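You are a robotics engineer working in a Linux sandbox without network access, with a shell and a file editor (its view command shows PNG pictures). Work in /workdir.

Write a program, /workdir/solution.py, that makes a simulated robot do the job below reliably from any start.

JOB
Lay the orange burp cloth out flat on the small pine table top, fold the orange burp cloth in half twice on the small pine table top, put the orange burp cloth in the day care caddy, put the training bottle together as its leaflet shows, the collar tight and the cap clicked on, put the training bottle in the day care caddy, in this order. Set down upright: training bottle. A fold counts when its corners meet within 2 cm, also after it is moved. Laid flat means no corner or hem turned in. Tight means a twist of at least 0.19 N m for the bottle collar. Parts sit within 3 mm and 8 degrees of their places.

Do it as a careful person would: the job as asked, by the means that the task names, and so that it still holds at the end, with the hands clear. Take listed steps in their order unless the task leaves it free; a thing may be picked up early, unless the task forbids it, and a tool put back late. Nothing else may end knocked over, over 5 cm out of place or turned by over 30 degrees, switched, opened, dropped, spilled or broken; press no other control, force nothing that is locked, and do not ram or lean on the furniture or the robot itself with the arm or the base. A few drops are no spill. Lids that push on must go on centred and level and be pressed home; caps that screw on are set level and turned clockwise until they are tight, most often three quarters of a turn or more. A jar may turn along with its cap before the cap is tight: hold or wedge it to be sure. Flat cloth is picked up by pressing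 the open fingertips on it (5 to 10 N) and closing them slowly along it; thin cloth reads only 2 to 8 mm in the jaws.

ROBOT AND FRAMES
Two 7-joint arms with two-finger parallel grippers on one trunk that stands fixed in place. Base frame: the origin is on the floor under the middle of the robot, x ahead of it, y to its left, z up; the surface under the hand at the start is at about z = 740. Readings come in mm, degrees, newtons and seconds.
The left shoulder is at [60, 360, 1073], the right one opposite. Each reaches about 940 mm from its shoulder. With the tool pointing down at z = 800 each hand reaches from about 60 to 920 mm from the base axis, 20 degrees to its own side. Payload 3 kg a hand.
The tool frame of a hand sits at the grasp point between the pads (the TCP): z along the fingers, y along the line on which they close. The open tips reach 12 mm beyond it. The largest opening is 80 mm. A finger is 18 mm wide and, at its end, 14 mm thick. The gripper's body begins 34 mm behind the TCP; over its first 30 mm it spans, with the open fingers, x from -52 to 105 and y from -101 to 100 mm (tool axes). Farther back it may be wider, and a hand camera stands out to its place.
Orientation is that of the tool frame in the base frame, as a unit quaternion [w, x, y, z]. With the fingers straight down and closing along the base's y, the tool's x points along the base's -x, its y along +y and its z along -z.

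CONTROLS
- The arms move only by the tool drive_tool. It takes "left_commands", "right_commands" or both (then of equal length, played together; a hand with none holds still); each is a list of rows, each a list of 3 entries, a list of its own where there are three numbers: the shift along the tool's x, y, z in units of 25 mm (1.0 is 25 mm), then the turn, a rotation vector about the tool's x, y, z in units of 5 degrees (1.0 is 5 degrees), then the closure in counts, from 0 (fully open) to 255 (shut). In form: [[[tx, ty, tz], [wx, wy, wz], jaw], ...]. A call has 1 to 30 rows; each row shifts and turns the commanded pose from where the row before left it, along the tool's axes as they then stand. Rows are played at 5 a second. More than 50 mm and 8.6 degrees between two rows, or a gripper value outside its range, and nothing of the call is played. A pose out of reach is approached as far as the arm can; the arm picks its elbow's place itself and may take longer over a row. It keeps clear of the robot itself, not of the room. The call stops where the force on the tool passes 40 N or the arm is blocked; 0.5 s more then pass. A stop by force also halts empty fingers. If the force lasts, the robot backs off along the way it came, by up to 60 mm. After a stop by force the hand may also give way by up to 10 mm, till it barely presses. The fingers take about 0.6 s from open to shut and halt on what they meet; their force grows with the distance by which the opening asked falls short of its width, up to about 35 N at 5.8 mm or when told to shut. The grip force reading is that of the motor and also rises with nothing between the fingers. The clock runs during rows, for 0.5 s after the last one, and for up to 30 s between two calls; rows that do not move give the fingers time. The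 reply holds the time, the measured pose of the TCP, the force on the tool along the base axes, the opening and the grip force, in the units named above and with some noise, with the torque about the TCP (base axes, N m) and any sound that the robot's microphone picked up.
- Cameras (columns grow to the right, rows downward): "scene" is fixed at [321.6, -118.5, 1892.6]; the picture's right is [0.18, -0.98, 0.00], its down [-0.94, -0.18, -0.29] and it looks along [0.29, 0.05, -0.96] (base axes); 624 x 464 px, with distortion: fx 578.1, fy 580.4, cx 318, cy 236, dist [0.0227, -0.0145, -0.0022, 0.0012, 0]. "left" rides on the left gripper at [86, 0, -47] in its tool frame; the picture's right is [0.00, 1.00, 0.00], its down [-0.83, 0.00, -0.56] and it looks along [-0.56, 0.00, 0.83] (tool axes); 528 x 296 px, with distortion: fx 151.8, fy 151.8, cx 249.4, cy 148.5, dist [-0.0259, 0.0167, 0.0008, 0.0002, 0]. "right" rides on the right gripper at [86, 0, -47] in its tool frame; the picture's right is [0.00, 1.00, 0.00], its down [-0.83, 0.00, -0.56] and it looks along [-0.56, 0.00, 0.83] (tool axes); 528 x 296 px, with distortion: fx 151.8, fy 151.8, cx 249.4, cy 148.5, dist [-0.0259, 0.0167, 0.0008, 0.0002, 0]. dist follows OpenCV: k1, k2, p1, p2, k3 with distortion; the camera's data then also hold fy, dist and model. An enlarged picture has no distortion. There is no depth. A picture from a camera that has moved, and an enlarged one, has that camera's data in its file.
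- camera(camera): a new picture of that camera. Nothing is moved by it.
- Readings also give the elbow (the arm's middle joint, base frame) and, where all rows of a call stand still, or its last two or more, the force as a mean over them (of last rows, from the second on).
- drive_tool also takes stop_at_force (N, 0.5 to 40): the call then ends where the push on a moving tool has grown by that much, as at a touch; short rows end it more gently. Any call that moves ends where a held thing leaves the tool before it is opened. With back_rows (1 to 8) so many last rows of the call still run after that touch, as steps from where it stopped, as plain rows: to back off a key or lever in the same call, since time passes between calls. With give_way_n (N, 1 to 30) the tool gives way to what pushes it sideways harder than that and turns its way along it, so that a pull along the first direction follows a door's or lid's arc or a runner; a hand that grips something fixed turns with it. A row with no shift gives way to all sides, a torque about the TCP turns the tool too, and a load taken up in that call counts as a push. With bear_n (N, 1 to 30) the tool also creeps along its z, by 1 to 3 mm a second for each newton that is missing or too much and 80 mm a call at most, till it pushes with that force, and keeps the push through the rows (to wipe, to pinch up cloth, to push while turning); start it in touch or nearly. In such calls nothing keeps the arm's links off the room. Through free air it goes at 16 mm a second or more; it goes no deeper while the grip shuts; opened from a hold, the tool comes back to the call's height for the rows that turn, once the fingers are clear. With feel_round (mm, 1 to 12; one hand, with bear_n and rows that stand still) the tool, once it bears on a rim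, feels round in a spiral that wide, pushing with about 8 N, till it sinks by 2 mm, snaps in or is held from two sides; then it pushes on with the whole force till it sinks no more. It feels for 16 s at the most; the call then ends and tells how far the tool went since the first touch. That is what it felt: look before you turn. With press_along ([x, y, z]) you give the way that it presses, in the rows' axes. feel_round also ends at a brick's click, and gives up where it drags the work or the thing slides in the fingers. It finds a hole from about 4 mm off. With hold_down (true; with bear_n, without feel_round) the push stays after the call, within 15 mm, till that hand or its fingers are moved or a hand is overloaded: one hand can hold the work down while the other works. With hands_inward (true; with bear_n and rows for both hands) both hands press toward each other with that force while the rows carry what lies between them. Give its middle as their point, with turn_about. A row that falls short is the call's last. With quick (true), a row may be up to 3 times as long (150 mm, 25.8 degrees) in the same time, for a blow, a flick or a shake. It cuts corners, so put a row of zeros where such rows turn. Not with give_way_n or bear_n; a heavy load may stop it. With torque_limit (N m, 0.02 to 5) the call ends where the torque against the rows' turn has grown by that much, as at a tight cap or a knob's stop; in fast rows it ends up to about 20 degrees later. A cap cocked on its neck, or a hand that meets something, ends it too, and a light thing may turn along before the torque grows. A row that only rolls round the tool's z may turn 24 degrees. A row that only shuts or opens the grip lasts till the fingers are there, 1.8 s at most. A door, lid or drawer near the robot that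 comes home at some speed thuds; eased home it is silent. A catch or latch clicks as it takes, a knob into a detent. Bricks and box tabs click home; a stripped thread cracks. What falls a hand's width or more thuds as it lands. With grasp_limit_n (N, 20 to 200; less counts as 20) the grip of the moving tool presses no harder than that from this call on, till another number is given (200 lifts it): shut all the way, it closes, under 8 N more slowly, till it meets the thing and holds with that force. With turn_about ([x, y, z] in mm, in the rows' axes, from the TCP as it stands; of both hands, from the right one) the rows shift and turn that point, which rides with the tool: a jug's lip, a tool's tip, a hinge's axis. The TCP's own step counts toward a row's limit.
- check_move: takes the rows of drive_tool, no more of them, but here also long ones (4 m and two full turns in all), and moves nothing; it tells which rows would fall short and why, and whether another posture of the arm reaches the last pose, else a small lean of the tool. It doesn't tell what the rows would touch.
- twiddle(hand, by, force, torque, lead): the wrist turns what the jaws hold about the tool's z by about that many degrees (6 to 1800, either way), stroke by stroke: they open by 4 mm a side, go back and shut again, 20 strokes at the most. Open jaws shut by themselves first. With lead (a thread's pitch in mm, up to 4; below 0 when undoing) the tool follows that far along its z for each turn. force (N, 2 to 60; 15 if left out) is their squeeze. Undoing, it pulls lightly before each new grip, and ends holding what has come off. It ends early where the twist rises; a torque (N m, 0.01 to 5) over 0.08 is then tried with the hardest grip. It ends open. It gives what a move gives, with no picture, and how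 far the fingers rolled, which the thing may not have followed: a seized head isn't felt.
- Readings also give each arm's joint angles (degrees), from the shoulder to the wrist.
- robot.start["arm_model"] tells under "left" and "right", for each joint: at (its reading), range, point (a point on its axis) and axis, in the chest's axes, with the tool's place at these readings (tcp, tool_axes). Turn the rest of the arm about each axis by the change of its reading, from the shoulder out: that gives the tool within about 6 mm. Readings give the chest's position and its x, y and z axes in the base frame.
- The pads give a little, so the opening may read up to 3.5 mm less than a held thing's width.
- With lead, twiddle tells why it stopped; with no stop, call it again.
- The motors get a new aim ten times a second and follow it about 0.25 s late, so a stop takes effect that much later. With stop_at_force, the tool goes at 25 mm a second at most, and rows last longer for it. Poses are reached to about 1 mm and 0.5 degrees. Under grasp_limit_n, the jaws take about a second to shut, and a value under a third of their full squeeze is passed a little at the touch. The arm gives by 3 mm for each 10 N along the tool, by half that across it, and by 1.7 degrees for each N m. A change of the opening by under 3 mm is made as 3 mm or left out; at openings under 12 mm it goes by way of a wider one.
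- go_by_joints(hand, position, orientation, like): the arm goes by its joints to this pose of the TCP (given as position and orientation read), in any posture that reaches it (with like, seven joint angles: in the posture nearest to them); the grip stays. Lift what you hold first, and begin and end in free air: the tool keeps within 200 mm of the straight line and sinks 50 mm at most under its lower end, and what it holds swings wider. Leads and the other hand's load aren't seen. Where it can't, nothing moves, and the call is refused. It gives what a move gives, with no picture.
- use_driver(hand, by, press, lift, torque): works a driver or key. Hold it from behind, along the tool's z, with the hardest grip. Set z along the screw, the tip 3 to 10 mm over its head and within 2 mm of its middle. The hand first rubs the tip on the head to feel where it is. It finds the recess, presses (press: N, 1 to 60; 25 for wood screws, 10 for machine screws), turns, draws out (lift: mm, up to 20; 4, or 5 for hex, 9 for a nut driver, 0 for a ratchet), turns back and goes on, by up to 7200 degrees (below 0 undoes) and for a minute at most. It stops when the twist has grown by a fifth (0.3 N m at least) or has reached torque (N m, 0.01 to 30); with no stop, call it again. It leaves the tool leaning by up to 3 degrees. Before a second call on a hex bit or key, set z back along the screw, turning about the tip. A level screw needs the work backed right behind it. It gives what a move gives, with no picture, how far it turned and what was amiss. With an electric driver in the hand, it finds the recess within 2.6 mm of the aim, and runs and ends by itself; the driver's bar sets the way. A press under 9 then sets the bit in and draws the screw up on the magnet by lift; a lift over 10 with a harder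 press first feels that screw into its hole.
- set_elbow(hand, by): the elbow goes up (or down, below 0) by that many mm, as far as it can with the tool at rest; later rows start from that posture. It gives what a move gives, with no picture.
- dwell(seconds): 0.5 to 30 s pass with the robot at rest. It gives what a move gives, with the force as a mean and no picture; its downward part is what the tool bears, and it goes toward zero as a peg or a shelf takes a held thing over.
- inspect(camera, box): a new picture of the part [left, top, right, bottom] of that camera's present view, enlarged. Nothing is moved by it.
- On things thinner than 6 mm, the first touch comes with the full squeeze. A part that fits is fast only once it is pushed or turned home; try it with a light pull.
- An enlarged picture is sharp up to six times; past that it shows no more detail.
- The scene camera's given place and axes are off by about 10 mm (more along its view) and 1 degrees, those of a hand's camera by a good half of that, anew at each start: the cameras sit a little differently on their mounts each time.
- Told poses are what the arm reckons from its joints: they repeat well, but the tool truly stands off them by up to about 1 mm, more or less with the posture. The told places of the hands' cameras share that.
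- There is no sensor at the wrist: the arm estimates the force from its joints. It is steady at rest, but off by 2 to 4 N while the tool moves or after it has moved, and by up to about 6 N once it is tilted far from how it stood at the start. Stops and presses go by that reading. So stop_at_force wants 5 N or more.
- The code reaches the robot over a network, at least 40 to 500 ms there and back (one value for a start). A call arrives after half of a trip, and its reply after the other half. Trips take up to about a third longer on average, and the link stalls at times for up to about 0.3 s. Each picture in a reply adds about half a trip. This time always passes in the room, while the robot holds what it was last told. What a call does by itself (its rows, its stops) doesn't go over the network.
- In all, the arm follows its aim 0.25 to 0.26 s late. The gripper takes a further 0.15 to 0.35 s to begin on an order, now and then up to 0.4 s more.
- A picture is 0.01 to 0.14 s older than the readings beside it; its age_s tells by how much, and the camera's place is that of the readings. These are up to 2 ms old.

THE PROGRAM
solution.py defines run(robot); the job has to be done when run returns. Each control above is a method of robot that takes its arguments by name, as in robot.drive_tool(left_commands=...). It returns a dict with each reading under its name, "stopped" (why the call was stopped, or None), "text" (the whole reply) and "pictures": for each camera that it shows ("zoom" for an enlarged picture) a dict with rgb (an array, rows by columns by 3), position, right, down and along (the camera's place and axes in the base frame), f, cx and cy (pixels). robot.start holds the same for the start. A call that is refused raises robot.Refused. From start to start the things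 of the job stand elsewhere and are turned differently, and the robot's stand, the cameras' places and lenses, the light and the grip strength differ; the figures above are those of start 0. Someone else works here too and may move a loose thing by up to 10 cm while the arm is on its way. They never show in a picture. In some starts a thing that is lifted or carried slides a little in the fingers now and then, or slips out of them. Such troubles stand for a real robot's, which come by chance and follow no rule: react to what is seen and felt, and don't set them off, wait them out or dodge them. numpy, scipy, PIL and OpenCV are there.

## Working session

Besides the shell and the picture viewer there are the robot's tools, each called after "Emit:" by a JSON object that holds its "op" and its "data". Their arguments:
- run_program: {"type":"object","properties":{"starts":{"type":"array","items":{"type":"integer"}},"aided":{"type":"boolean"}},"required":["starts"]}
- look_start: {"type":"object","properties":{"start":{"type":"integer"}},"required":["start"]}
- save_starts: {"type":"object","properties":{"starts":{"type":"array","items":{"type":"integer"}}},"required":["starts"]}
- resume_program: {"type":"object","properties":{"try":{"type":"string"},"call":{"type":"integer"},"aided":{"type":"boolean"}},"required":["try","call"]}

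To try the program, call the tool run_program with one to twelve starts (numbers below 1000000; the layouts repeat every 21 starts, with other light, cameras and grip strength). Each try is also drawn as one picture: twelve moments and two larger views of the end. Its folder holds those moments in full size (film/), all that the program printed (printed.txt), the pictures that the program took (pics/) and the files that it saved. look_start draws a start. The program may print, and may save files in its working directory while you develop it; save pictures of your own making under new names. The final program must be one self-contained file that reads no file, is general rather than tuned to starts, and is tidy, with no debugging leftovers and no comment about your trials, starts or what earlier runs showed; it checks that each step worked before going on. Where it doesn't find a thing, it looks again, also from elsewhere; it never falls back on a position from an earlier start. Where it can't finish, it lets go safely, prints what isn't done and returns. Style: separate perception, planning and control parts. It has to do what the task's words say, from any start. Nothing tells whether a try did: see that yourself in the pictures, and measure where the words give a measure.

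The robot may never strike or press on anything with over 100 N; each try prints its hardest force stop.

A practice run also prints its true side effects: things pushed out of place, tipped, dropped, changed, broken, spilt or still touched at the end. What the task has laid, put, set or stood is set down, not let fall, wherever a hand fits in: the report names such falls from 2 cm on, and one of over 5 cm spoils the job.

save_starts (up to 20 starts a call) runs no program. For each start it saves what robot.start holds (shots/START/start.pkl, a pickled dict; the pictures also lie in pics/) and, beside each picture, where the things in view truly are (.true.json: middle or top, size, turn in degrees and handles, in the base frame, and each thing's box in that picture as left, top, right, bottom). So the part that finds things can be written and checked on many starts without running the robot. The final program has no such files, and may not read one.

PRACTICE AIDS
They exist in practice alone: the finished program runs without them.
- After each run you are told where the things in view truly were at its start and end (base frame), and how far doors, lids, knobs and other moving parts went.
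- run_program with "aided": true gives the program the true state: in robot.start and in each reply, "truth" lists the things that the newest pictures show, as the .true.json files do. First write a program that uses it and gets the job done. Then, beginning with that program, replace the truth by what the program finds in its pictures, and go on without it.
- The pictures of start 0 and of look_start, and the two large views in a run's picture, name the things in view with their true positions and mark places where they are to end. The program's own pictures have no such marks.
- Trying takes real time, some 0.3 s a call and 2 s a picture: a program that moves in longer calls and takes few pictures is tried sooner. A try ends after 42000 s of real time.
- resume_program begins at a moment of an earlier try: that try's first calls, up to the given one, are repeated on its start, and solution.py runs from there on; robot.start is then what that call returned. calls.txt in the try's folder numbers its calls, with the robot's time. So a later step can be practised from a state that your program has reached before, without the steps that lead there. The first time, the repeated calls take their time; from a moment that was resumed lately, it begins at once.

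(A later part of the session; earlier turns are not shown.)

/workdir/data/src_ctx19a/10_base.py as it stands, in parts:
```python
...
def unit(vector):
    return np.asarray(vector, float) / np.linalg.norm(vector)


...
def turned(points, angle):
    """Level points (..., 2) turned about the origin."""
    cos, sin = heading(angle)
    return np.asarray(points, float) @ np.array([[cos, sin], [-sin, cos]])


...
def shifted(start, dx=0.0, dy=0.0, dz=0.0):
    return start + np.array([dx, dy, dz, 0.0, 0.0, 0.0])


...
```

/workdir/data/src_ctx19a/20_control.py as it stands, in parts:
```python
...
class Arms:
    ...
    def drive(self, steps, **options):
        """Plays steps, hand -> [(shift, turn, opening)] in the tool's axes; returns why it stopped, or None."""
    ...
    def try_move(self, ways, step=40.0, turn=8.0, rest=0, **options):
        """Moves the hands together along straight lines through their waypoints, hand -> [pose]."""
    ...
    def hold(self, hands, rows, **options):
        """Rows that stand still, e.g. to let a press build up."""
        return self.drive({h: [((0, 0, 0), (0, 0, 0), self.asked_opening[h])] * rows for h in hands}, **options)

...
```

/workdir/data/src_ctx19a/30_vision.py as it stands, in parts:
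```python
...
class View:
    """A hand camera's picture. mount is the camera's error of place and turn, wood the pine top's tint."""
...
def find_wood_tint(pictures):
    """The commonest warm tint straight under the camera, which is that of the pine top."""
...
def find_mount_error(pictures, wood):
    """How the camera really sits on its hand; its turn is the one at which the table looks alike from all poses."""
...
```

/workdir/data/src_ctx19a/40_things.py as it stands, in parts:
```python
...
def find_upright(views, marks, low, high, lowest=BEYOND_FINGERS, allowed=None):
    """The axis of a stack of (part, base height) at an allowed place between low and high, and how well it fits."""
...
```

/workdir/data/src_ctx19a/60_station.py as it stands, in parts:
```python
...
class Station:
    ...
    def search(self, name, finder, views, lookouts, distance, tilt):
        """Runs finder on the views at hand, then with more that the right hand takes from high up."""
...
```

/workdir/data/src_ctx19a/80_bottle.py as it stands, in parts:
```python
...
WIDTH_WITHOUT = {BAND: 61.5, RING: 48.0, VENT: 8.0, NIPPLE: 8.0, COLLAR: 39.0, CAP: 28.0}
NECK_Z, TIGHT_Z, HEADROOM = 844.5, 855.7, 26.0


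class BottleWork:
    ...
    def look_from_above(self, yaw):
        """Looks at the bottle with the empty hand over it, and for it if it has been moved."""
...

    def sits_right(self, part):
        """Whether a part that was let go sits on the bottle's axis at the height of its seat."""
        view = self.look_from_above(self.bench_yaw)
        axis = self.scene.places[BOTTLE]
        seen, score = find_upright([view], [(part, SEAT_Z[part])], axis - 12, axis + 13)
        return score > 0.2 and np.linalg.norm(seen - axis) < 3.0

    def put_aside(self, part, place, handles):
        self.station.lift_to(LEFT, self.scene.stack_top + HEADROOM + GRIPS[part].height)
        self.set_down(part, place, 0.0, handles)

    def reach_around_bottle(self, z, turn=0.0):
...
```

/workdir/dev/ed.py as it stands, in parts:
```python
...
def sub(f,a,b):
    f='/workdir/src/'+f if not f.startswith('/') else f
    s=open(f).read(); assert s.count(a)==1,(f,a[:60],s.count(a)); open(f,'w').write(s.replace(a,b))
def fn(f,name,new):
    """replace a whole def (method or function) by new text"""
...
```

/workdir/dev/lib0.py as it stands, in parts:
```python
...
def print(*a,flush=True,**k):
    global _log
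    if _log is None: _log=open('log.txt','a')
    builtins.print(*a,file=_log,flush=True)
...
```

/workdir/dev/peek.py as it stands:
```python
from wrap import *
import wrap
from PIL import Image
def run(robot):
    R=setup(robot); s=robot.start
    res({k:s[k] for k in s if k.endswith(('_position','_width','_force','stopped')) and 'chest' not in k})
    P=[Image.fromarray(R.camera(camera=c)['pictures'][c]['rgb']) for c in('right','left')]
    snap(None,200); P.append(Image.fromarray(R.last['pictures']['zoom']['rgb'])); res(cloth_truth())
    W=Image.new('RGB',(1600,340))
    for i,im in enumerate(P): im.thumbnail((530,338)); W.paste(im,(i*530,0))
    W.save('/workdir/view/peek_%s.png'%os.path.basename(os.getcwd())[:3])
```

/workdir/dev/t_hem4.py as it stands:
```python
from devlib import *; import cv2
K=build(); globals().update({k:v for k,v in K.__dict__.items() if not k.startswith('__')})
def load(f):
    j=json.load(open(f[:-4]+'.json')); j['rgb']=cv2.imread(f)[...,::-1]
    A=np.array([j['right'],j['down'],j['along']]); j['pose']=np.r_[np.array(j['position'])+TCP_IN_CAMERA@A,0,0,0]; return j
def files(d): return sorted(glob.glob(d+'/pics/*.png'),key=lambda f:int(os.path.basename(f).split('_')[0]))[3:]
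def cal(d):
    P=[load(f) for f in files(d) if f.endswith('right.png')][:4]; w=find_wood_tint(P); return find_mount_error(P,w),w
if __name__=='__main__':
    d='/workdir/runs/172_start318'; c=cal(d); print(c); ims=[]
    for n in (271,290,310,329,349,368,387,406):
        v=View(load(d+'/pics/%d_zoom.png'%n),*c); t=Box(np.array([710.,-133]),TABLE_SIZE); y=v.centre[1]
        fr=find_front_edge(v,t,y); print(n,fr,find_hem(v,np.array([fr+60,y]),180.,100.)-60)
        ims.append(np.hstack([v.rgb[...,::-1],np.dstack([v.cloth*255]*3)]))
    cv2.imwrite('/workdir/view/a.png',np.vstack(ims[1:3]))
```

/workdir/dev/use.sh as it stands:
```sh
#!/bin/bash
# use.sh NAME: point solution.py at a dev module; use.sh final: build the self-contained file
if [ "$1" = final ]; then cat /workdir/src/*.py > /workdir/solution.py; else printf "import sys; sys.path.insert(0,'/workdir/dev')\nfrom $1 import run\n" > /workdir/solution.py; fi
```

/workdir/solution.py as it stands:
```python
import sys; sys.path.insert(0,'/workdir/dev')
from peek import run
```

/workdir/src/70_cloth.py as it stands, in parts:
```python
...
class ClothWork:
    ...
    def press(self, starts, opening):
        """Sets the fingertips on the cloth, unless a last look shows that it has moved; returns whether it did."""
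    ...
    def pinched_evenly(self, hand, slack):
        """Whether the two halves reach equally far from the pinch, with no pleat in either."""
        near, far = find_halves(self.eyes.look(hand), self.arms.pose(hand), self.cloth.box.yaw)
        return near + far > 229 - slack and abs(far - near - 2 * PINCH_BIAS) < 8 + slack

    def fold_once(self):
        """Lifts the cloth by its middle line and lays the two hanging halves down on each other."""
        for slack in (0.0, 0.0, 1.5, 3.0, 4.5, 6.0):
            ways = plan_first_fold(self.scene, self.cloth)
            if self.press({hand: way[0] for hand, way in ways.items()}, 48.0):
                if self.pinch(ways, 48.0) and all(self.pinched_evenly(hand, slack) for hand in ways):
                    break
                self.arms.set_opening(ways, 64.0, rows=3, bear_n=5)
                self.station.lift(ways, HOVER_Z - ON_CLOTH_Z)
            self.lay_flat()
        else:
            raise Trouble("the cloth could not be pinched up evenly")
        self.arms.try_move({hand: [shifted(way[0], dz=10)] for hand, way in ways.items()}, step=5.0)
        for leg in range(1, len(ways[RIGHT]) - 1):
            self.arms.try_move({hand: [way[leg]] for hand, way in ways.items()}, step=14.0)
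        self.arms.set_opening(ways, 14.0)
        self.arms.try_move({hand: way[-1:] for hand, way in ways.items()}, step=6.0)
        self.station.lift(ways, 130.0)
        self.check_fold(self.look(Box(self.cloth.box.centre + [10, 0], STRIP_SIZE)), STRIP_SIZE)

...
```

```bash
cd /workdir/dev; cat > t_sit.py <<'EOF'
from t_hem4 import *
from multiprocessing import Pool
def tcp(f):
    j=json.load(open(f[:-4]+'.json')); A=np.array([j['right'],j['down'],j['along']]); return np.array(j['position'])+TCP_IN_CAMERA@A, A[2,2]
def one(d):
    F=files(d); P=[load(f) for f in F if f.endswith('left.png')][:4]; w=find_wood_tint(P); c=(find_mount_error(P,w),w)
    T=[(f,*tcp(f)) for f in F if f.endswith('zoom.png')]; T=[t for t in T if abs(t[2]+0.83)<0.02]
    top=lambda k:max([TABLE_Z+BOTTLE.height]+[SEAT_Z[p]+p.height for p in PARTS[1:k+1]])
    last=[t for t in T if abs(t[1][2]-top(6)-70)<2.5]
    if not last: return []
    at=last[-1][1][:2]; out=[]
    for k in range(1,7):
        m=[t for t in T if abs(t[1][2]-top(k)-70)<2.5 and np.linalg.norm(t[1][:2]-at)<25]
        if m: t=m[0] if k<6 and top(k+1)==top(k) else m[-1]; out.append((t[0],c,k,t[1][:2]))
    return out
if __name__=='__main__':
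    R=sum(Pool(2).map(one,sorted(glob.glob('/workdir/runs/17[1-4]_*'))),[]); pickle.dump(R,open('/workdir/data/sits.pk','wb')); print(len(R))
EOF
cat > t_sit2.py <<'EOF'
from t_hem4 import *
R=pickle.load(open('/workdir/data/sits.pk','rb')); O={k:[] for k in range(1,7)}
for f,c,k,at in R:
    v=View(load(f),*c); marks=[(m,SEAT_Z[m]) for m in (BAND,RING)[:k]]
    axis,s0=find_upright([v],marks,at-20,at+21); seen,s=find_upright([v],[(PARTS[k],SEAT_Z[PARTS[k]])],axis-12,axis+13)
    u=unit(at-v.centre[:2]); O[k].append((int(f.split('start')[1][:3]),s0,s,np.linalg.norm(seen-axis),(seen-axis)@u,(seen-axis)@turned(u,90.)))
np.set_printoptions(precision=2)
for k,a in O.items():
    a=np.array(a); print(PARTS[k].name,len(a),'axis',a[:,1].min().round(2),'score',np.sort(a[:,2])[[0,1,2,len(a)//2]],'off',np.sort(a[:,3])[[len(a)//2,-3,-2,-1]],'along',a[:,4].mean().round(2),a[:,4].std().round(2),'aside',a[:,5].std().round(2),'343:',a[a[:,0]==343][:,1:])
EOF
time python t_sit.py; python t_sit2.py
```

```text
249
name band 43 axis 0.27 score [0.27 0.28 0.31 0.36] off [0. 0. 0. 0.] along 0.0 0.0 aside 0.0 343: [[0.38 0.38 0.   0.   0.  ]]
handle ring 37 axis 0.4 score [0.51 0.52 0.53 0.56] off [0.35 0.71 0.75 0.79] along 0.02 0.32 aside 0.25 343: [[ 0.42  0.52  0.56  0.56 -0.04]]
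air vent 37 axis 0.4 score [0.   0.   0.   0.72] off [ 1.27  9.17 11.32 24.04] along -2.1 4.71 aside 2.37 343: [[ 0.42  0.   11.32  9.89  5.51]]
nipple 44 axis 0.4 score [0.61 0.64 0.64 0.7 ] off [1.25 2.06 2.06 2.3 ] along 0.97 0.76 aside 0.49 343: [[ 0.45  0.65  1.77  1.71 -0.46]]
collar 44 axis 0.29 score [0.58 0.61 0.61 0.68] off [0.5  1.   1.12 1.25] along -0.01 0.38 aside 0.34 343: [[ 0.34  0.58  0.75 -0.09 -0.74]]
cap 44 axis 0.29 score [0.37 0.4  0.42 0.52] off [1.46 2.25 2.46 2.92] along -1.26 0.42 aside 0.72 343: [[ 0.34  0.43  2.24 -2.11 -0.74]]
real	0m15.077s
user	0m28.042s
sys	0m0.651s
```

```bash
cd /workdir/dev; cat > /tmp/e.py <<'EOF'
from ed import *
fn('80_bottle.py','sits_right','''
    def sits_right(self, part):
        """Whether a part that was let go is seen, from one of two sides, on the bottle's axis at its seat's height."""
        for turn in (0.0, 60.0):
            view = self.look_from_above(self.bench_yaw + turn)
            axis = self.scene.places[BOTTLE]
            seen, score = find_upright([view], [(part, SEAT_Z[part])], axis - 12, axis + 13)
            if score > 0.2 and np.linalg.norm(seen - axis) < 3.0 + (SEE_THROUGH_BLUR if part is CAP else 0.0):
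                return True
        return False
''')
sub('80_bottle.py',"""NECK_Z, TIGHT_Z, HEADROOM = 844.5, 855.7, 26.0
""","""NECK_Z, TIGHT_Z, HEADROOM = 844.5, 855.7, 26.0
SEE_THROUGH_BLUR = 1.5
""")
fn('70_cloth.py','pinch','''
    def is_held_by(self, hands):
        return all(0.6 < self.arms.opening(hand) < 9 for hand in hands)

    def pinch(self, hands, opening):
        """Closes the fingertips along the cloth that they press on; returns whether all hands hold some of it."""
        self.arms.hold(hands, 3, bear_n=11, grasp_limit_n=200)
        for _ in range(4):
            rows = [((0, 0, 0), (0, 0, 0), width) for width in [*np.arange(opening - 8, 1, -8.0), 0.0, 0.0, 0.0, 0.0]]
            with suppress(Dropped):
                self.arms.drive({hand: rows for hand in hands}, bear_n=11)
            opening = max(self.arms.opening(hand) for hand in hands)
            if opening < 4:
                break
        return self.is_held_by(hands)
''')
sub('70_cloth.py','''    def fold_once(self):
''','''    def take_up(self, pinches):
        """Raises the pinches, so that jaws which stuck on the table can shut; returns whether all still hold."""
        with suppress(Dropped):
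            self.arms.try_move({hand: [shifted(pinch, dz=10)] for hand, pinch in pinches.items()}, step=5.0)
        return self.is_held_by(pinches)

    def fold_once(self):
''')
sub('70_cloth.py','''            if self.press({hand: way[0] for hand, way in ways.items()}, 48.0):
                if self.pinch(ways, 48.0) and all(self.pinched_evenly(hand, slack) for hand in ways):
                    break
''','''            pinches = {hand: way[0] for hand, way in ways.items()}
            if self.press(pinches, 48.0):
                even = self.pinch(ways, 48.0) and all(self.pinched_evenly(hand, slack) for hand in ways)
                if even and self.take_up(pinches):
                    break
''')
sub('70_cloth.py','''        self.arms.try_move({hand: [shifted(way[0], dz=10)] for hand, way in ways.items()}, step=5.0)
''','')
EOF
PYTHONPATH=. python /tmp/e.py; cd ..; awk 'length>120' src/*.py; cat dev/clothonly.py; grep -n "def fold_once" -A 26 src/70_cloth.py
```

```text
from whole import *
import whole
def run(robot):
    def stop(*a): raise Trouble('CLOTH OK')
    BottleWork.assemble=stop; whole.run(robot)
122:    def fold_once(self):
123-        """Lifts the cloth by its middle line and lays the two hanging halves down on each other."""
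124-        for slack in (0.0, 0.0, 1.5, 3.0, 4.5, 6.0):
125-            ways = plan_first_fold(self.scene, self.cloth)
126-            pinches = {hand: way[0] for hand, way in ways.items()}
127-            if self.press(pinches, 48.0):
128-                even = self.pinch(ways, 48.0) and all(self.pinched_evenly(hand, slack) for hand in ways)
129-                if even and self.take_up(pinches):
130-                    break
131-                self.arms.set_opening(ways, 64.0, rows=3, bear_n=5)
132-                self.station.lift(ways, HOVER_Z - ON_CLOTH_Z)
133-            self.lay_flat()
134-        else:
135-            raise Trouble("the cloth could not be pinched up evenly")
136-        for leg in range(1, len(ways[RIGHT]) - 1):
137-            self.arms.try_move({hand: [way[leg]] for hand, way in ways.items()}, step=14.0)
138-        self.arms.set_opening(ways, 14.0)
139-        self.arms.try_move({hand: way[-1:] for hand, way in ways.items()}, step=6.0)
140-        self.station.lift(ways, 130.0)
141-        self.check_fold(self.look(Box(self.cloth.box.centre + [10, 0], STRIP_SIZE)), STRIP_SIZE)
142-
143-    @staticmethod
144-    def check_fold(cloth, size):
145-        misfit = np.abs(np.sort(cloth.box.size) - size)
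146-        if (misfit > np.maximum(0.085 * size, 20)).any() or cloth.area < 0.85 * size.prod():
147-            raise Trouble("the corners of the fold do not meet")
148-
```

```bash
cd /workdir; dev/use.sh clothonly; cp -r src data/src_ctx19b; df -h /workdir | tail -1
```

```text
/dev/vda        252G  6.2G   76G   8% /
```

Emit:
{"op": "run_program", "data": {"starts": [347,351,333,346,341,344,345,348,349,350], "aided": true}}

```text
start 347: the program ran to its end; ended at 447 s after 276 calls; force stops 0; side effects: none; picture: runs/185_start347/film.png
truly, at the start (base frame, mm): orange burp cloth middle [462.0, -102.0, 751.0], its own corners [[378.0, -211.0, 741.0], [620.0, -252.0, 746.0], [548.0, 9.0, 741.0], [304.0, 48.0, 742.0]], 61% lying open; small pine table top top [610.0, -82.0, 740.0], turned 90.0 degrees; day caddy top [470.0, -395.0, 744.0], turned -90.0 degrees; training bottle middle [324.0, 375.0, 789.0], turned -84.0 degrees; name band middle [615.0, 84.0, 749.0], turned -51.0 degrees; handle ring middle [320.0, 225.0, 757.0], turned 69.0 degrees; air vent middle [414.0, 267.0, 751.0], turned 94.0 degrees; bottle nipple middle [486.0, 169.0, 758.0], turned -80.0 degrees; bottle collar middle [490.0, 271.0, 752.0], turned 68.0 degrees; travel cap middle [630.0, 255.0, 761.0], turned -151.0 degrees; bottle leaflet middle [813.0, -128.0, 873.0], turned -88.0 degrees; chocolate chip blondie middle [510.0, 483.0, 754.0], turned -93.0 degrees; day care caddy middle [470.0, -395.0, 770.0], turned -90.0 degrees; lemon bar middle [400.0, 483.0, 754.0], turned -89.0 degrees; small baking sheet middle [455.0, 520.0, 746.0], turned -90.0 degrees; raspberry bar middle [510.0, 558.0, 754.0], turned -91.0 degrees
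truly, at the end (base frame, mm): orange burp cloth middle [484.0, -394.0, 747.0], its own corners [[398.0, -330.0, 745.0], [397.0, -332.0, 745.0], [390.0, -337.0, 747.0], [388.0, -332.0, 746.0]], 26% lying open; small pine table top top [610.0, -82.0, 740.0], turned 90.0 degrees; day caddy top [470.0, -395.0, 744.0], turned -90.0 degrees; training bottle middle [324.0, 375.0, 789.0], turned -84.0 degrees; name band middle [737.0, 241.0, 749.0], turned -145.0 degrees; handle ring middle [320.0, 225.0, 757.0], turned 69.0 degrees; air vent middle [414.0, 267.0, 751.0], turned 94.0 degrees; bottle nipple middle [486.0, 169.0, 758.0], turned -80.0 degrees; bottle collar middle [490.0, 271.0, 752.0], turned 68.0 degrees; travel cap middle [630.0, 255.0, 761.0], turned -151.0 degrees; lemon bar middle [400.0, 483.0, 754.0], turned -89.0 degrees; day care caddy middle [470.0, -395.0, 770.0], turned -90.0 degrees; chocolate chip blondie middle [510.0, 483.0, 754.0], turned -93.0 degrees; small baking sheet middle [455.0, 520.0, 746.0], turned -90.0 degrees; fudge brownie middle [400.0, 558.0, 754.0], turned -87.0 degrees; raspberry bar middle [510.0, 558.0, 754.0], turned -91.0 degrees
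Stopped: CLOTH OK.
Not done: put the bottle together; put the bottle in the caddy.

start 351: the program ran to its end; ended at 632 s after 319 calls; force stops 0; side effects: none; picture: runs/185_start351/film.png
truly, at the start (base frame, mm): orange burp cloth middle [606.0, -102.0, 751.0], its own corners [[505.0, -196.0, 741.0], [737.0, -275.0, 746.0], [709.0, -6.0, 741.0], [475.0, 71.0, 742.0]], 59% lying open; small pine table top top [760.0, -82.0, 740.0], turned 90.0 degrees; day caddy top [620.0, -395.0, 744.0], turned -90.0 degrees; training bottle middle [621.0, 231.0, 789.0], turned 8.0 degrees; name band middle [774.0, 111.0, 749.0], turned 20.0 degrees; handle ring middle [487.0, 285.0, 757.0], turned -90.0 degrees; air vent middle [473.0, 146.0, 751.0], turned 128.0 degrees; bottle nipple middle [608.0, 148.0, 758.0], turned 151.0 degrees; bottle collar middle [636.0, 323.0, 752.0], turned -114.0 degrees; travel cap middle [807.0, 231.0, 761.0], turned -62.0 degrees; day care caddy middle [620.0, -395.0, 770.0], turned -90.0 degrees; lemon bar middle [550.0, 483.0, 754.0], turned -89.0 degrees; chocolate chip blondie middle [660.0, 483.0, 754.0], turned -93.0 degrees; small baking sheet middle [605.0, 520.0, 746.0], turned -90.0 degrees
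truly, at the end (base frame, mm): orange burp cloth middle [629.0, -390.0, 747.0], its own corners [[537.0, -334.0, 745.0], [534.0, -337.0, 745.0], [537.0, -336.0, 748.0], [532.0, -330.0, 747.0]], 27% lying open; small pine table top top [760.0, -82.0, 740.0], turned 90.0 degrees; day caddy top [620.0, -395.0, 744.0], turned -90.0 degrees; training bottle middle [735.0, 300.0, 789.0], turned 6.0 degrees; name band middle [774.0, 111.0, 749.0], turned 20.0 degrees; handle ring middle [487.0, 285.0, 757.0], turned -90.0 degrees; air vent middle [454.0, 172.0, 751.0], turned 129.0 degrees; bottle nipple middle [604.0, 171.0, 758.0], turned 153.0 degrees; bottle collar middle [636.0, 323.0, 752.0], turned -114.0 degrees; travel cap middle [807.0, 231.0, 761.0], turned -62.0 degrees; day care caddy middle [620.0, -395.0, 770.0], turned -90.0 degrees; lemon bar middle [550.0, 483.0, 754.0], turned -89.0 degrees; fudge brownie middle [550.0, 558.0, 754.0], turned -87.0 degrees; small baking sheet middle [605.0, 520.0, 746.0], turned -90.0 degrees; chocolate chip blondie middle [660.0, 483.0, 754.0], turned -93.0 degrees
Stopped: CLOTH OK.
Not done: put the bottle together; put the bottle in the caddy.

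start 333: the program ran to its end; ended at 514 s after 331 calls; force stops 0; side effects: none; picture: runs/185_start333/film.png
truly, at the start (base frame, mm): orange burp cloth middle [413.0, -72.0, 751.0], its own corners [[318.0, -171.0, 741.0], [557.0, -235.0, 745.0], [509.0, 31.0, 741.0], [269.0, 91.0, 742.0]], 60% lying open; small pine table top top [610.0, -82.0, 740.0], turned 90.0 degrees; day caddy top [470.0, -395.0, 744.0], turned -90.0 degrees; training bottle middle [541.0, 211.0, 789.0], turned -7.0 degrees; name band middle [765.0, 264.0, 749.0], turned -86.0 degrees; handle ring middle [308.0, 289.0, 757.0], turned 73.0 degrees; air vent middle [415.0, 147.0, 751.0], turned 150.0 degrees; bottle nipple middle [642.0, 163.0, 758.0], turned -101.0 degrees; bottle collar middle [315.0, 158.0, 752.0], turned -32.0 degrees; travel cap middle [793.0, 166.0, 761.0], turned 102.0 degrees; bottle leaflet middle [794.0, -157.0, 873.0], turned -96.0 degrees; chocolate chip blondie middle [510.0, 483.0, 754.0], turned -93.0 degrees; day care caddy middle [470.0, -395.0, 770.0], turned -90.0 degrees; lemon bar middle [400.0, 483.0, 754.0], turned -89.0 degrees; raspberry bar middle [510.0, 558.0, 754.0], turned -91.0 degrees; small baking sheet middle [455.0, 520.0, 746.0], turned -90.0 degrees
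truly, at the end (base frame, mm): orange burp cloth middle [478.0, -397.0, 747.0], its own corners [[385.0, -338.0, 746.0], [384.0, -338.0, 745.0], [387.0, -338.0, 748.0], [385.0, -333.0, 747.0]], 26% lying open; small pine table top top [610.0, -82.0, 740.0], turned 90.0 degrees; day caddy top [470.0, -395.0, 744.0], turned -90.0 degrees; training bottle middle [536.0, 272.0, 789.0], turned -11.0 degrees; name band middle [765.0, 264.0, 749.0], turned -86.0 degrees; handle ring middle [308.0, 289.0, 757.0], turned 73.0 degrees; air vent middle [416.0, 171.0, 751.0], turned 143.0 degrees; bottle nipple middle [647.0, 201.0, 758.0], turned -177.0 degrees; bottle collar middle [427.0, 341.0, 752.0], turned 93.0 degrees; travel cap middle [793.0, 166.0, 761.0], turned 102.0 degrees; lemon bar middle [400.0, 483.0, 754.0], turned -89.0 degrees; day care caddy middle [470.0, -395.0, 770.0], turned -90.0 degrees; chocolate chip blondie middle [510.0, 483.0, 754.0], turned -93.0 degrees; small baking sheet middle [455.0, 520.0, 746.0], turned -90.0 degrees; fudge brownie middle [400.0, 558.0, 754.0], turned -87.0 degrees; bottle leaflet middle [794.0, -157.0, 873.0], turned -96.0 degrees
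truly, parts that move: brown pizza box inner wall turns from 90 (shut) to 0 (open) degrees: -0 at the start, -0 to -0 on the way, -0 at the end
Stopped: CLOTH OK.
Not done: put the bottle together; put the bottle in the caddy.

start 346: the program ran to its end; ended at 571 s after 334 calls; force stops 0; side effects: none; picture: runs/185_start346/film.png
truly, at the start (base frame, mm): orange burp cloth middle [418.0, -59.0, 751.0], its own corners [[327.0, -161.0, 741.0], [565.0, -220.0, 746.0], [512.0, 46.0, 741.0], [271.0, 100.0, 742.0]], 60% lying open; small pine table top top [610.0, -82.0, 740.0], turned 90.0 degrees; day caddy top [470.0, -395.0, 744.0], turned -90.0 degrees; training bottle middle [430.0, 147.0, 789.0], turned 98.0 degrees; name band middle [563.0, 224.0, 749.0], turned 32.0 degrees; handle ring middle [330.0, 217.0, 757.0], turned 99.0 degrees; air vent middle [554.0, 313.0, 751.0], turned 22.0 degrees; bottle nipple middle [655.0, 74.0, 758.0], turned 28.0 degrees; bottle collar middle [427.0, 264.0, 752.0], turned -31.0 degrees; travel cap middle [800.0, 190.0, 761.0], turned 80.0 degrees; chocolate chip blondie middle [510.0, 483.0, 754.0], turned -93.0 degrees; day care caddy middle [470.0, -395.0, 770.0], turned -90.0 degrees; lemon bar middle [400.0, 483.0, 754.0], turned -89.0 degrees; small baking sheet middle [455.0, 520.0, 746.0], turned -90.0 degrees; raspberry bar middle [510.0, 558.0, 754.0], turned -91.0 degrees; bottle leaflet middle [827.0, -102.0, 873.0], turned -87.0 degrees
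truly, at the end (base frame, mm): orange burp cloth middle [485.0, -392.0, 747.0], its own corners [[395.0, -330.0, 745.0], [392.0, -335.0, 745.0], [392.0, -336.0, 747.0], [388.0, -333.0, 745.0]], 27% lying open; small pine table top top [610.0, -82.0, 740.0], turned 90.0 degrees; day caddy top [470.0, -395.0, 744.0], turned -90.0 degrees; training bottle middle [647.0, 292.0, 789.0], turned 101.0 degrees; name band middle [563.0, 224.0, 749.0], turned 32.0 degrees; handle ring middle [330.0, 217.0, 757.0], turned 99.0 degrees; air vent middle [554.0, 313.0, 751.0], turned 22.0 degrees; bottle nipple middle [476.0, 170.0, 758.0], turned 29.0 degrees; bottle collar middle [427.0, 264.0, 752.0], turned -31.0 degrees; travel cap middle [800.0, 190.0, 761.0], turned 80.0 degrees; lemon bar middle [400.0, 483.0, 754.0], turned -89.0 degrees; day care caddy middle [470.0, -395.0, 770.0], turned -90.0 degrees; chocolate chip blondie middle [510.0, 483.0, 754.0], turned -93.0 degrees; small baking sheet middle [455.0, 520.0, 746.0], turned -90.0 degrees; fudge brownie middle [400.0, 558.0, 754.0], turned -87.0 degrees; raspberry bar middle [510.0, 558.0, 754.0], turned -91.0 degrees
truly, parts that move: brown pizza box inner wall turns from 90 (shut) to 0 (open) degrees: -0 at the start, -0 to -0 on the way, -0 at the end
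Stopped: CLOTH OK.
Not done: put the bottle together; put the bottle in the caddy.

start 341: the program ran to its end; ended at 421 s after 263 calls; force stops 0; side effects: none; picture: runs/185_start341/film.png
truly, at the start (base frame, mm): orange burp cloth middle [485.0, -97.0, 751.0], its own corners [[389.0, -194.0, 741.0], [624.0, -265.0, 746.0], [583.0, 4.0, 741.0], [345.0, 69.0, 742.0]], 61% lying open; small pine table top top [610.0, -82.0, 740.0], turned 90.0 degrees; day caddy top [470.0, -395.0, 744.0], turned -90.0 degrees; training bottle middle [489.0, 293.0, 789.0], turned 127.0 degrees; name band middle [617.0, 69.0, 749.0], turned -101.0 degrees; handle ring middle [346.0, 198.0, 757.0], turned -93.0 degrees; air vent middle [348.0, 321.0, 751.0], turned 83.0 degrees; bottle nipple middle [476.0, 174.0, 758.0], turned 34.0 degrees; bottle collar middle [698.0, 290.0, 752.0], turned -43.0 degrees; travel cap middle [695.0, 205.0, 761.0], turned -86.0 degrees; chocolate chip blondie middle [510.0, 483.0, 754.0], turned -93.0 degrees; day care caddy middle [470.0, -395.0, 770.0], turned -90.0 degrees; lemon bar middle [400.0, 483.0, 754.0], turned -89.0 degrees; bottle leaflet middle [849.0, 17.0, 873.0], turned -88.0 degrees; small baking sheet middle [455.0, 520.0, 746.0], turned -90.0 degrees; raspberry bar middle [510.0, 558.0, 754.0], turned -91.0 degrees
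truly, at the end (base frame, mm): orange burp cloth middle [481.0, -395.0, 746.0], its own corners [[388.0, -330.0, 745.0], [387.0, -334.0, 745.0], [393.0, -340.0, 748.0], [388.0, -336.0, 748.0]], 27% lying open; small pine table top top [610.0, -82.0, 740.0], turned 90.0 degrees; day caddy top [470.0, -395.0, 744.0], turned -90.0 degrees; training bottle middle [489.0, 293.0, 789.0], turned 127.0 degrees; name band middle [595.0, 181.0, 749.0], turned -12.0 degrees; handle ring middle [346.0, 198.0, 757.0], turned -93.0 degrees; air vent middle [348.0, 321.0, 751.0], turned 83.0 degrees; bottle nipple middle [476.0, 174.0, 758.0], turned 34.0 degrees; bottle collar middle [698.0, 290.0, 752.0], turned -43.0 degrees; travel cap middle [695.0, 205.0, 761.0], turned -86.0 degrees; lemon bar middle [400.0, 483.0, 754.0], turned -89.0 degrees; day care caddy middle [470.0, -395.0, 770.0], turned -90.0 degrees; chocolate chip blondie middle [510.0, 483.0, 754.0], turned -93.0 degrees; small baking sheet middle [455.0, 520.0, 746.0], turned -90.0 degrees; fudge brownie middle [400.0, 558.0, 754.0], turned -87.0 degrees; raspberry bar middle [510.0, 558.0, 754.0], turned -91.0 degrees
Stopped: CLOTH OK.
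Not done: put the bottle together; put the bottle in the caddy.

start 344: the program ran to its end; ended at 497 s after 293 calls; force stops 0; side effects: none; picture: runs/185_start344/film.png
truly, at the start (base frame, mm): orange burp cloth middle [720.0, -158.0, 751.0], its own corners [[638.0, -267.0, 741.0], [879.0, -307.0, 746.0], [805.0, -46.0, 741.0], [561.0, -9.0, 742.0]], 60% lying open; small pine table top top [810.0, -132.0, 740.0], turned 90.0 degrees; day caddy top [670.0, -445.0, 744.0], turned -90.0 degrees; training bottle middle [792.0, 252.0, 789.0], turned -177.0 degrees; name band middle [716.0, 109.0, 749.0], turned 138.0 degrees; handle ring middle [508.0, 159.0, 757.0], turned -93.0 degrees; air vent middle [553.0, 281.0, 751.0], turned 30.0 degrees; bottle nipple middle [613.0, 128.0, 758.0], turned 6.0 degrees; bottle collar middle [646.0, 211.0, 752.0], turned -45.0 degrees; travel cap middle [815.0, 132.0, 761.0], turned 134.0 degrees; day care caddy middle [670.0, -445.0, 770.0], turned -90.0 degrees; lemon bar middle [600.0, 433.0, 754.0], turned -89.0 degrees; chocolate chip blondie middle [710.0, 433.0, 754.0], turned -93.0 degrees
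truly, at the end (base frame, mm): orange burp cloth middle [682.0, -445.0, 746.0], its own corners [[591.0, -381.0, 745.0], [589.0, -388.0, 745.0], [593.0, -388.0, 748.0], [590.0, -381.0, 747.0]], 27% lying open; small pine table top top [810.0, -132.0, 740.0], turned 90.0 degrees; day caddy top [670.0, -445.0, 744.0], turned -90.0 degrees; training bottle middle [792.0, 252.0, 789.0], turned -177.0 degrees; name band middle [714.0, 140.0, 749.0], turned 111.0 degrees; handle ring middle [508.0, 159.0, 757.0], turned -93.0 degrees; air vent middle [553.0, 281.0, 751.0], turned 30.0 degrees; bottle nipple middle [613.0, 128.0, 758.0], turned 6.0 degrees; bottle collar middle [646.0, 211.0, 752.0], turned -45.0 degrees; travel cap middle [815.0, 132.0, 761.0], turned 134.0 degrees; day care caddy middle [670.0, -445.0, 770.0], turned -90.0 degrees; lemon bar middle [600.0, 433.0, 754.0], turned -89.0 degrees; fudge brownie middle [600.0, 508.0, 754.0], turned -87.0 degrees; small baking sheet middle [655.0, 470.0, 746.0], turned -90.0 degrees
Stopped: CLOTH OK.
Not done: put the bottle together; put the bottle in the caddy.

start 345: the program ran to its end; ended at 624 s after 349 calls; force stops 0; side effects: none; picture: runs/185_start345/film.png
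truly, at the start (base frame, mm): orange burp cloth middle [661.0, -59.0, 751.0], its own corners [[574.0, -165.0, 741.0], [816.0, -212.0, 746.0], [749.0, 51.0, 741.0], [506.0, 93.0, 742.0]], 60% lying open; small pine table top top [760.0, -33.0, 740.0], turned 90.0 degrees; day caddy top [620.0, -345.0, 744.0], turned -90.0 degrees; training bottle middle [651.0, 219.0, 789.0], turned -147.0 degrees; name band middle [780.0, 233.0, 749.0], turned 75.0 degrees; handle ring middle [484.0, 297.0, 757.0], turned 98.0 degrees; air vent middle [543.0, 183.0, 751.0], turned 139.0 degrees; bottle nipple middle [569.0, 342.0, 758.0], turned -83.0 degrees; bottle collar middle [667.0, 343.0, 752.0], turned -113.0 degrees; travel cap middle [862.0, 368.0, 761.0], turned 97.0 degrees; lemon bar middle [550.0, 532.0, 754.0], turned -89.0 degrees; day care caddy middle [620.0, -345.0, 770.0], turned -90.0 degrees; chocolate chip blondie middle [660.0, 532.0, 754.0], turned -93.0 degrees; small baking sheet middle [605.0, 570.0, 746.0], turned -90.0 degrees
truly, at the end (base frame, mm): orange burp cloth middle [628.0, -344.0, 747.0], its own corners [[536.0, -283.0, 745.0], [534.0, -284.0, 745.0], [538.0, -289.0, 749.0], [533.0, -284.0, 748.0]], 27% lying open; small pine table top top [760.0, -33.0, 740.0], turned 90.0 degrees; day caddy top [620.0, -345.0, 744.0], turned -90.0 degrees; training bottle middle [754.0, 392.0, 789.0], turned -151.0 degrees; name band middle [780.0, 233.0, 749.0], turned 75.0 degrees; handle ring middle [484.0, 297.0, 757.0], turned 98.0 degrees; air vent middle [575.0, 220.0, 751.0], turned 136.0 degrees; bottle nipple middle [569.0, 342.0, 758.0], turned -83.0 degrees; bottle collar middle [667.0, 343.0, 752.0], turned -113.0 degrees; travel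 cap middle [862.0, 368.0, 761.0], turned 97.0 degrees; day care caddy middle [620.0, -345.0, 770.0], turned -90.0 degrees; lemon bar middle [550.0, 532.0, 754.0], turned -89.0 degrees; fudge brownie middle [550.0, 608.0, 754.0], turned -87.0 degrees; small baking sheet middle [605.0, 570.0, 746.0], turned -90.0 degrees
Stopped: CLOTH OK.
Not done: put the bottle together; put the bottle in the caddy.

start 348: the program ran to its end; ended at 538 s after 341 calls; force stops 0; side effects: none; picture: runs/185_start348/film.png
truly, at the start (base frame, mm): orange burp cloth middle [585.0, -121.0, 751.0], its own corners [[493.0, -222.0, 741.0], [731.0, -282.0, 746.0], [679.0, -16.0, 741.0], [439.0, 41.0, 742.0]], 61% lying open; small pine table top top [710.0, -132.0, 740.0], turned 90.0 degrees; day caddy top [570.0, -445.0, 744.0], turned -90.0 degrees; training bottle middle [559.0, 125.0, 789.0], turned -122.0 degrees; name band middle [785.0, 65.0, 749.0], turned -173.0 degrees; handle ring middle [436.0, 135.0, 757.0], turned 164.0 degrees; air vent middle [631.0, 283.0, 751.0], turned -68.0 degrees; bottle nipple middle [504.0, 237.0, 758.0], turned 50.0 degrees; bottle collar middle [869.0, 213.0, 752.0], turned -157.0 degrees; travel cap middle [679.0, 85.0, 761.0], turned 44.0 degrees; chocolate chip blondie middle [610.0, 433.0, 754.0], turned -93.0 degrees; lemon bar middle [500.0, 433.0, 754.0], turned -89.0 degrees; day care caddy middle [570.0, -445.0, 770.0], turned -90.0 degrees; small baking sheet middle [555.0, 470.0, 746.0], turned -90.0 degrees; raspberry bar middle [610.0, 508.0, 754.0], turned -91.0 degrees; fudge brownie middle [500.0, 508.0, 754.0], turned -87.0 degrees
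truly, at the end (base frame, mm): orange burp cloth middle [581.0, -445.0, 747.0], its own corners [[488.0, -385.0, 745.0], [487.0, -388.0, 745.0], [489.0, -389.0, 747.0], [487.0, -381.0, 746.0]], 27% lying open; small pine table top top [710.0, -132.0, 740.0], turned 90.0 degrees; day caddy top [570.0, -445.0, 744.0], turned -90.0 degrees; training bottle middle [704.0, 211.0, 789.0], turned -120.0 degrees; name band middle [785.0, 65.0, 749.0], turned -173.0 degrees; handle ring middle [414.0, 159.0, 757.0], turned 165.0 degrees; air vent middle [631.0, 283.0, 751.0], turned -68.0 degrees; bottle nipple middle [504.0, 237.0, 758.0], turned 50.0 degrees; bottle collar middle [869.0, 213.0, 752.0], turned -157.0 degrees; travel cap middle [594.0, 130.0, 761.0], turned 47.0 degrees; lemon bar middle [500.0, 433.0, 754.0], turned -89.0 degrees; day care caddy middle [570.0, -445.0, 770.0], turned -90.0 degrees; fudge brownie middle [500.0, 508.0, 754.0], turned -87.0 degrees; small baking sheet middle [555.0, 470.0, 746.0], turned -90.0 degrees; chocolate chip blondie middle [610.0, 433.0, 754.0], turned -93.0 degrees; raspberry bar middle [610.0, 508.0, 754.0], turned -91.0 degrees
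Stopped: CLOTH OK.
Not done: put the bottle together; put the bottle in the caddy.

start 349: the program ran to its end; ended at 531 s after 346 calls; force stops 0; side effects: none; picture: runs/185_start349/film.png
truly, at the start (base frame, mm): orange burp cloth middle [556.0, -44.0, 751.0], its own corners [[452.0, -134.0, 744.0], [684.0, -219.0, 746.0], [661.0, 51.0, 741.0], [428.0, 133.0, 742.0]], 60% lying open; small pine table top top [710.0, -33.0, 740.0], turned 90.0 degrees; day caddy top [570.0, -345.0, 744.0], turned -90.0 degrees; training bottle middle [569.0, 264.0, 789.0], turned -131.0 degrees; name band middle [652.0, 155.0, 749.0], turned -127.0 degrees; handle ring middle [458.0, 305.0, 757.0], turned -78.0 degrees; air vent middle [766.0, 267.0, 751.0], turned -74.0 degrees; bottle nipple middle [493.0, 175.0, 758.0], turned -95.0 degrees; bottle collar middle [600.0, 368.0, 752.0], turned 12.0 degrees; travel cap middle [763.0, 344.0, 761.0], turned -23.0 degrees; day care caddy middle [570.0, -345.0, 770.0], turned -90.0 degrees
truly, at the end (base frame, mm): orange burp cloth middle [580.0, -344.0, 746.0], its own corners [[489.0, -281.0, 745.0], [488.0, -282.0, 745.0], [490.0, -292.0, 748.0], [487.0, -282.0, 747.0]], 26% lying open; small pine table top top [710.0, -33.0, 740.0], turned 90.0 degrees; day caddy top [570.0, -345.0, 744.0], turned -90.0 degrees; training bottle middle [675.0, 320.0, 789.0], turned -134.0 degrees; name band middle [726.0, 209.0, 749.0], turned 59.0 degrees; handle ring middle [458.0, 305.0, 757.0], turned -78.0 degrees; air vent middle [766.0, 267.0, 751.0], turned -74.0 degrees; bottle nipple middle [546.0, 221.0, 758.0], turned -99.0 degrees; bottle collar middle [600.0, 368.0, 752.0], turned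 12.0 degrees; travel cap middle [763.0, 344.0, 761.0], turned -23.0 degrees; day care caddy middle [570.0, -345.0, 770.0], turned -90.0 degrees; lemon bar middle [500.0, 532.0, 754.0], turned -89.0 degrees; fudge brownie middle [500.0, 608.0, 754.0], turned -87.0 degrees; chocolate chip blondie middle [610.0, 532.0, 754.0], turned -93.0 degrees; small baking sheet middle [555.0, 570.0, 746.0], turned -90.0 degrees
Stopped: CLOTH OK.
Not done: put the bottle together; put the bottle in the caddy.

start 350: the program ran to its end; ended at 434 s after 285 calls; force stops 0; side effects: none; picture: runs/185_start350/film.png
truly, at the start (base frame, mm): orange burp cloth middle [629.0, -56.0, 751.0], its own corners [[536.0, -158.0, 741.0], [773.0, -219.0, 746.0], [724.0, 48.0, 741.0], [485.0, 107.0, 742.0]], 61% lying open; small pine table top top [710.0, -82.0, 740.0], turned 90.0 degrees; day caddy top [570.0, -395.0, 744.0], turned -90.0 degrees; training bottle middle [846.0, 275.0, 789.0], turned 49.0 degrees; name band middle [564.0, 142.0, 749.0], turned 95.0 degrees; handle ring middle [457.0, 260.0, 757.0], turned -81.0 degrees; air vent middle [542.0, 219.0, 751.0], turned -109.0 degrees; bottle nipple middle [411.0, 132.0, 758.0], turned -76.0 degrees; bottle collar middle [728.0, 118.0, 752.0], turned 86.0 degrees; travel cap middle [735.0, 286.0, 761.0], turned 0.0 degrees; lemon bar middle [500.0, 483.0, 754.0], turned -89.0 degrees; chocolate chip blondie middle [610.0, 483.0, 754.0], turned -93.0 degrees; day care caddy middle [570.0, -395.0, 770.0], turned -90.0 degrees; small baking sheet middle [555.0, 520.0, 746.0], turned -90.0 degrees; bottle leaflet middle [881.0, -146.0, 873.0], turned -92.0 degrees; fudge brownie middle [500.0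, 558.0, 754.0], turned -87.0 degrees
truly, at the end (base frame, mm): orange burp cloth middle [579.0, -392.0, 747.0], its own corners [[486.0, -333.0, 745.0], [485.0, -334.0, 745.0], [489.0, -337.0, 748.0], [485.0, -330.0, 746.0]], 27% lying open; small pine table top top [710.0, -82.0, 740.0], turned 90.0 degrees; day caddy top [570.0, -395.0, 744.0], turned -90.0 degrees; training bottle middle [846.0, 275.0, 789.0], turned 49.0 degrees; name band middle [585.0, 309.0, 749.0], turned -117.0 degrees; handle ring middle [457.0, 260.0, 757.0], turned -81.0 degrees; air vent middle [542.0, 219.0, 751.0], turned -109.0 degrees; bottle nipple middle [624.0, 218.0, 758.0], turned -77.0 degrees; bottle collar middle [728.0, 118.0, 752.0], turned 86.0 degrees; travel cap middle [735.0, 286.0, 761.0], turned 0.0 degrees; day care caddy middle [570.0, -395.0, 770.0], turned -90.0 degrees; lemon bar middle [500.0, 483.0, 754.0], turned -89.0 degrees; fudge brownie middle [500.0, 558.0, 754.0], turned -87.0 degrees; small baking sheet middle [555.0, 520.0, 746.0], turned -90.0 degrees; chocolate chip blondie middle [610.0, 483.0, 754.0], turned -93.0 degrees; bottle leaflet middle [881.0, -146.0, 873.0], turned -92.0 degrees
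Stopped: CLOTH OK.
Not done: put the bottle together; put the bottle in the caddy.
```

```bash
cd /workdir; cat > dev/drawn2.py <<'EOF'
import glob,re,numpy as np,json,sys
for f in sorted(glob.glob('/workdir/runs/%s_*/steps.log'%sys.argv[1])):
    L=open(f).read().split('\n'); k=[i for i,l in enumerate(L) if re.match(r'\d+ (! )?fold_again',l)][0]
    s=[i for i in range(k) if re.match(r'\d+ scoop ',L[i])][-1]
    T=lambda l:np.array(json.loads(re.search(r'TRUE (\[\[.*?\]\])',l).group(1)))
    la=[l for l in L[s:k] if 'find_cloth' in l][-1]
    before=T([l for l in L[:s] if 'find_cloth' in l][-1]); after=T(la)
    over=float([l for l in L[:s] if 'turn_to_edge' in l][-1].split()[-1]); hem=float([l for l in L[s:k] if 'find_hem' in l][-1].split()[-1])
    far=np.argsort(-before[:,0])[:2]; near=np.argsort(-before[:,0])[2:]
    print(f.split('/')[3],'over %.1f seen d %.1f true d %.1f err %.1f'%(over,60-hem,(before-after)[far,0].mean(),after[near,0].mean()-after[far,0].mean()),la[la.index(' top '):],'pinches',sum(' pinch ' in l for l in L),'scoops',sum(' scoop ' in l for l in L))
EOF
python dev/drawn2.py 185; grep -c "left the tool" runs/185_*/calls.log | grep -v ":0"
```

```text
185_start333 over 16.5 seen d 5.6 true d 7.0 err -0.5  top 756 0.26 gaps [2, 6, 8] pinches 1 scoops 2
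185_start341 over 14.5 seen d 10.3 true d 9.5 err -1.0  top 756 0.27 gaps [7, 6, 10] pinches 1 scoops 2
185_start344 over 14.7 seen d 5.0 true d 7.0 err -0.5  top 763 0.27 gaps [8, 10, 10] pinches 1 scoops 2
185_start345 over 14.8 seen d 5.9 true d 5.5 err 2.0  top 756 0.26 gaps [4, 9, 9] pinches 1 scoops 2
185_start346 over 15.6 seen d 9.0 true d 9.5 err 6.0  top 760 0.27 gaps [8, 7, 12] pinches 1 scoops 2
185_start347 over 16.3 seen d 5.0 true d 6.0 err 9.0  top 759 0.27 gaps [2, 7, 11] pinches 1 scoops 2
185_start348 over 15.5 seen d 0.7 true d 3.0 err 3.5  top 766 0.27 gaps [4, 8, 9] pinches 1 scoops 2
185_start349 over 15.2 seen d 6.1 true d 6.0 err 1.5  top 760 0.27 gaps [3, 12, 12] pinches 1 scoops 2
185_start350 over 15.7 seen d 3.9 true d 4.5 err 1.5  top 756 0.27 gaps [2, 10, 10] pinches 1 scoops 2
185_start351 over 15.7 seen d 4.4 true d 5.0 err 1.5  top 756 0.27 gaps [4, 9, 9] pinches 1 scoops 2
```

```bash
cd /workdir; dev/use.sh final; python -c "import solution"; cp solution.py data/solution_run186.py; wc -l solution.py
```

```text
2182 solution.py
```

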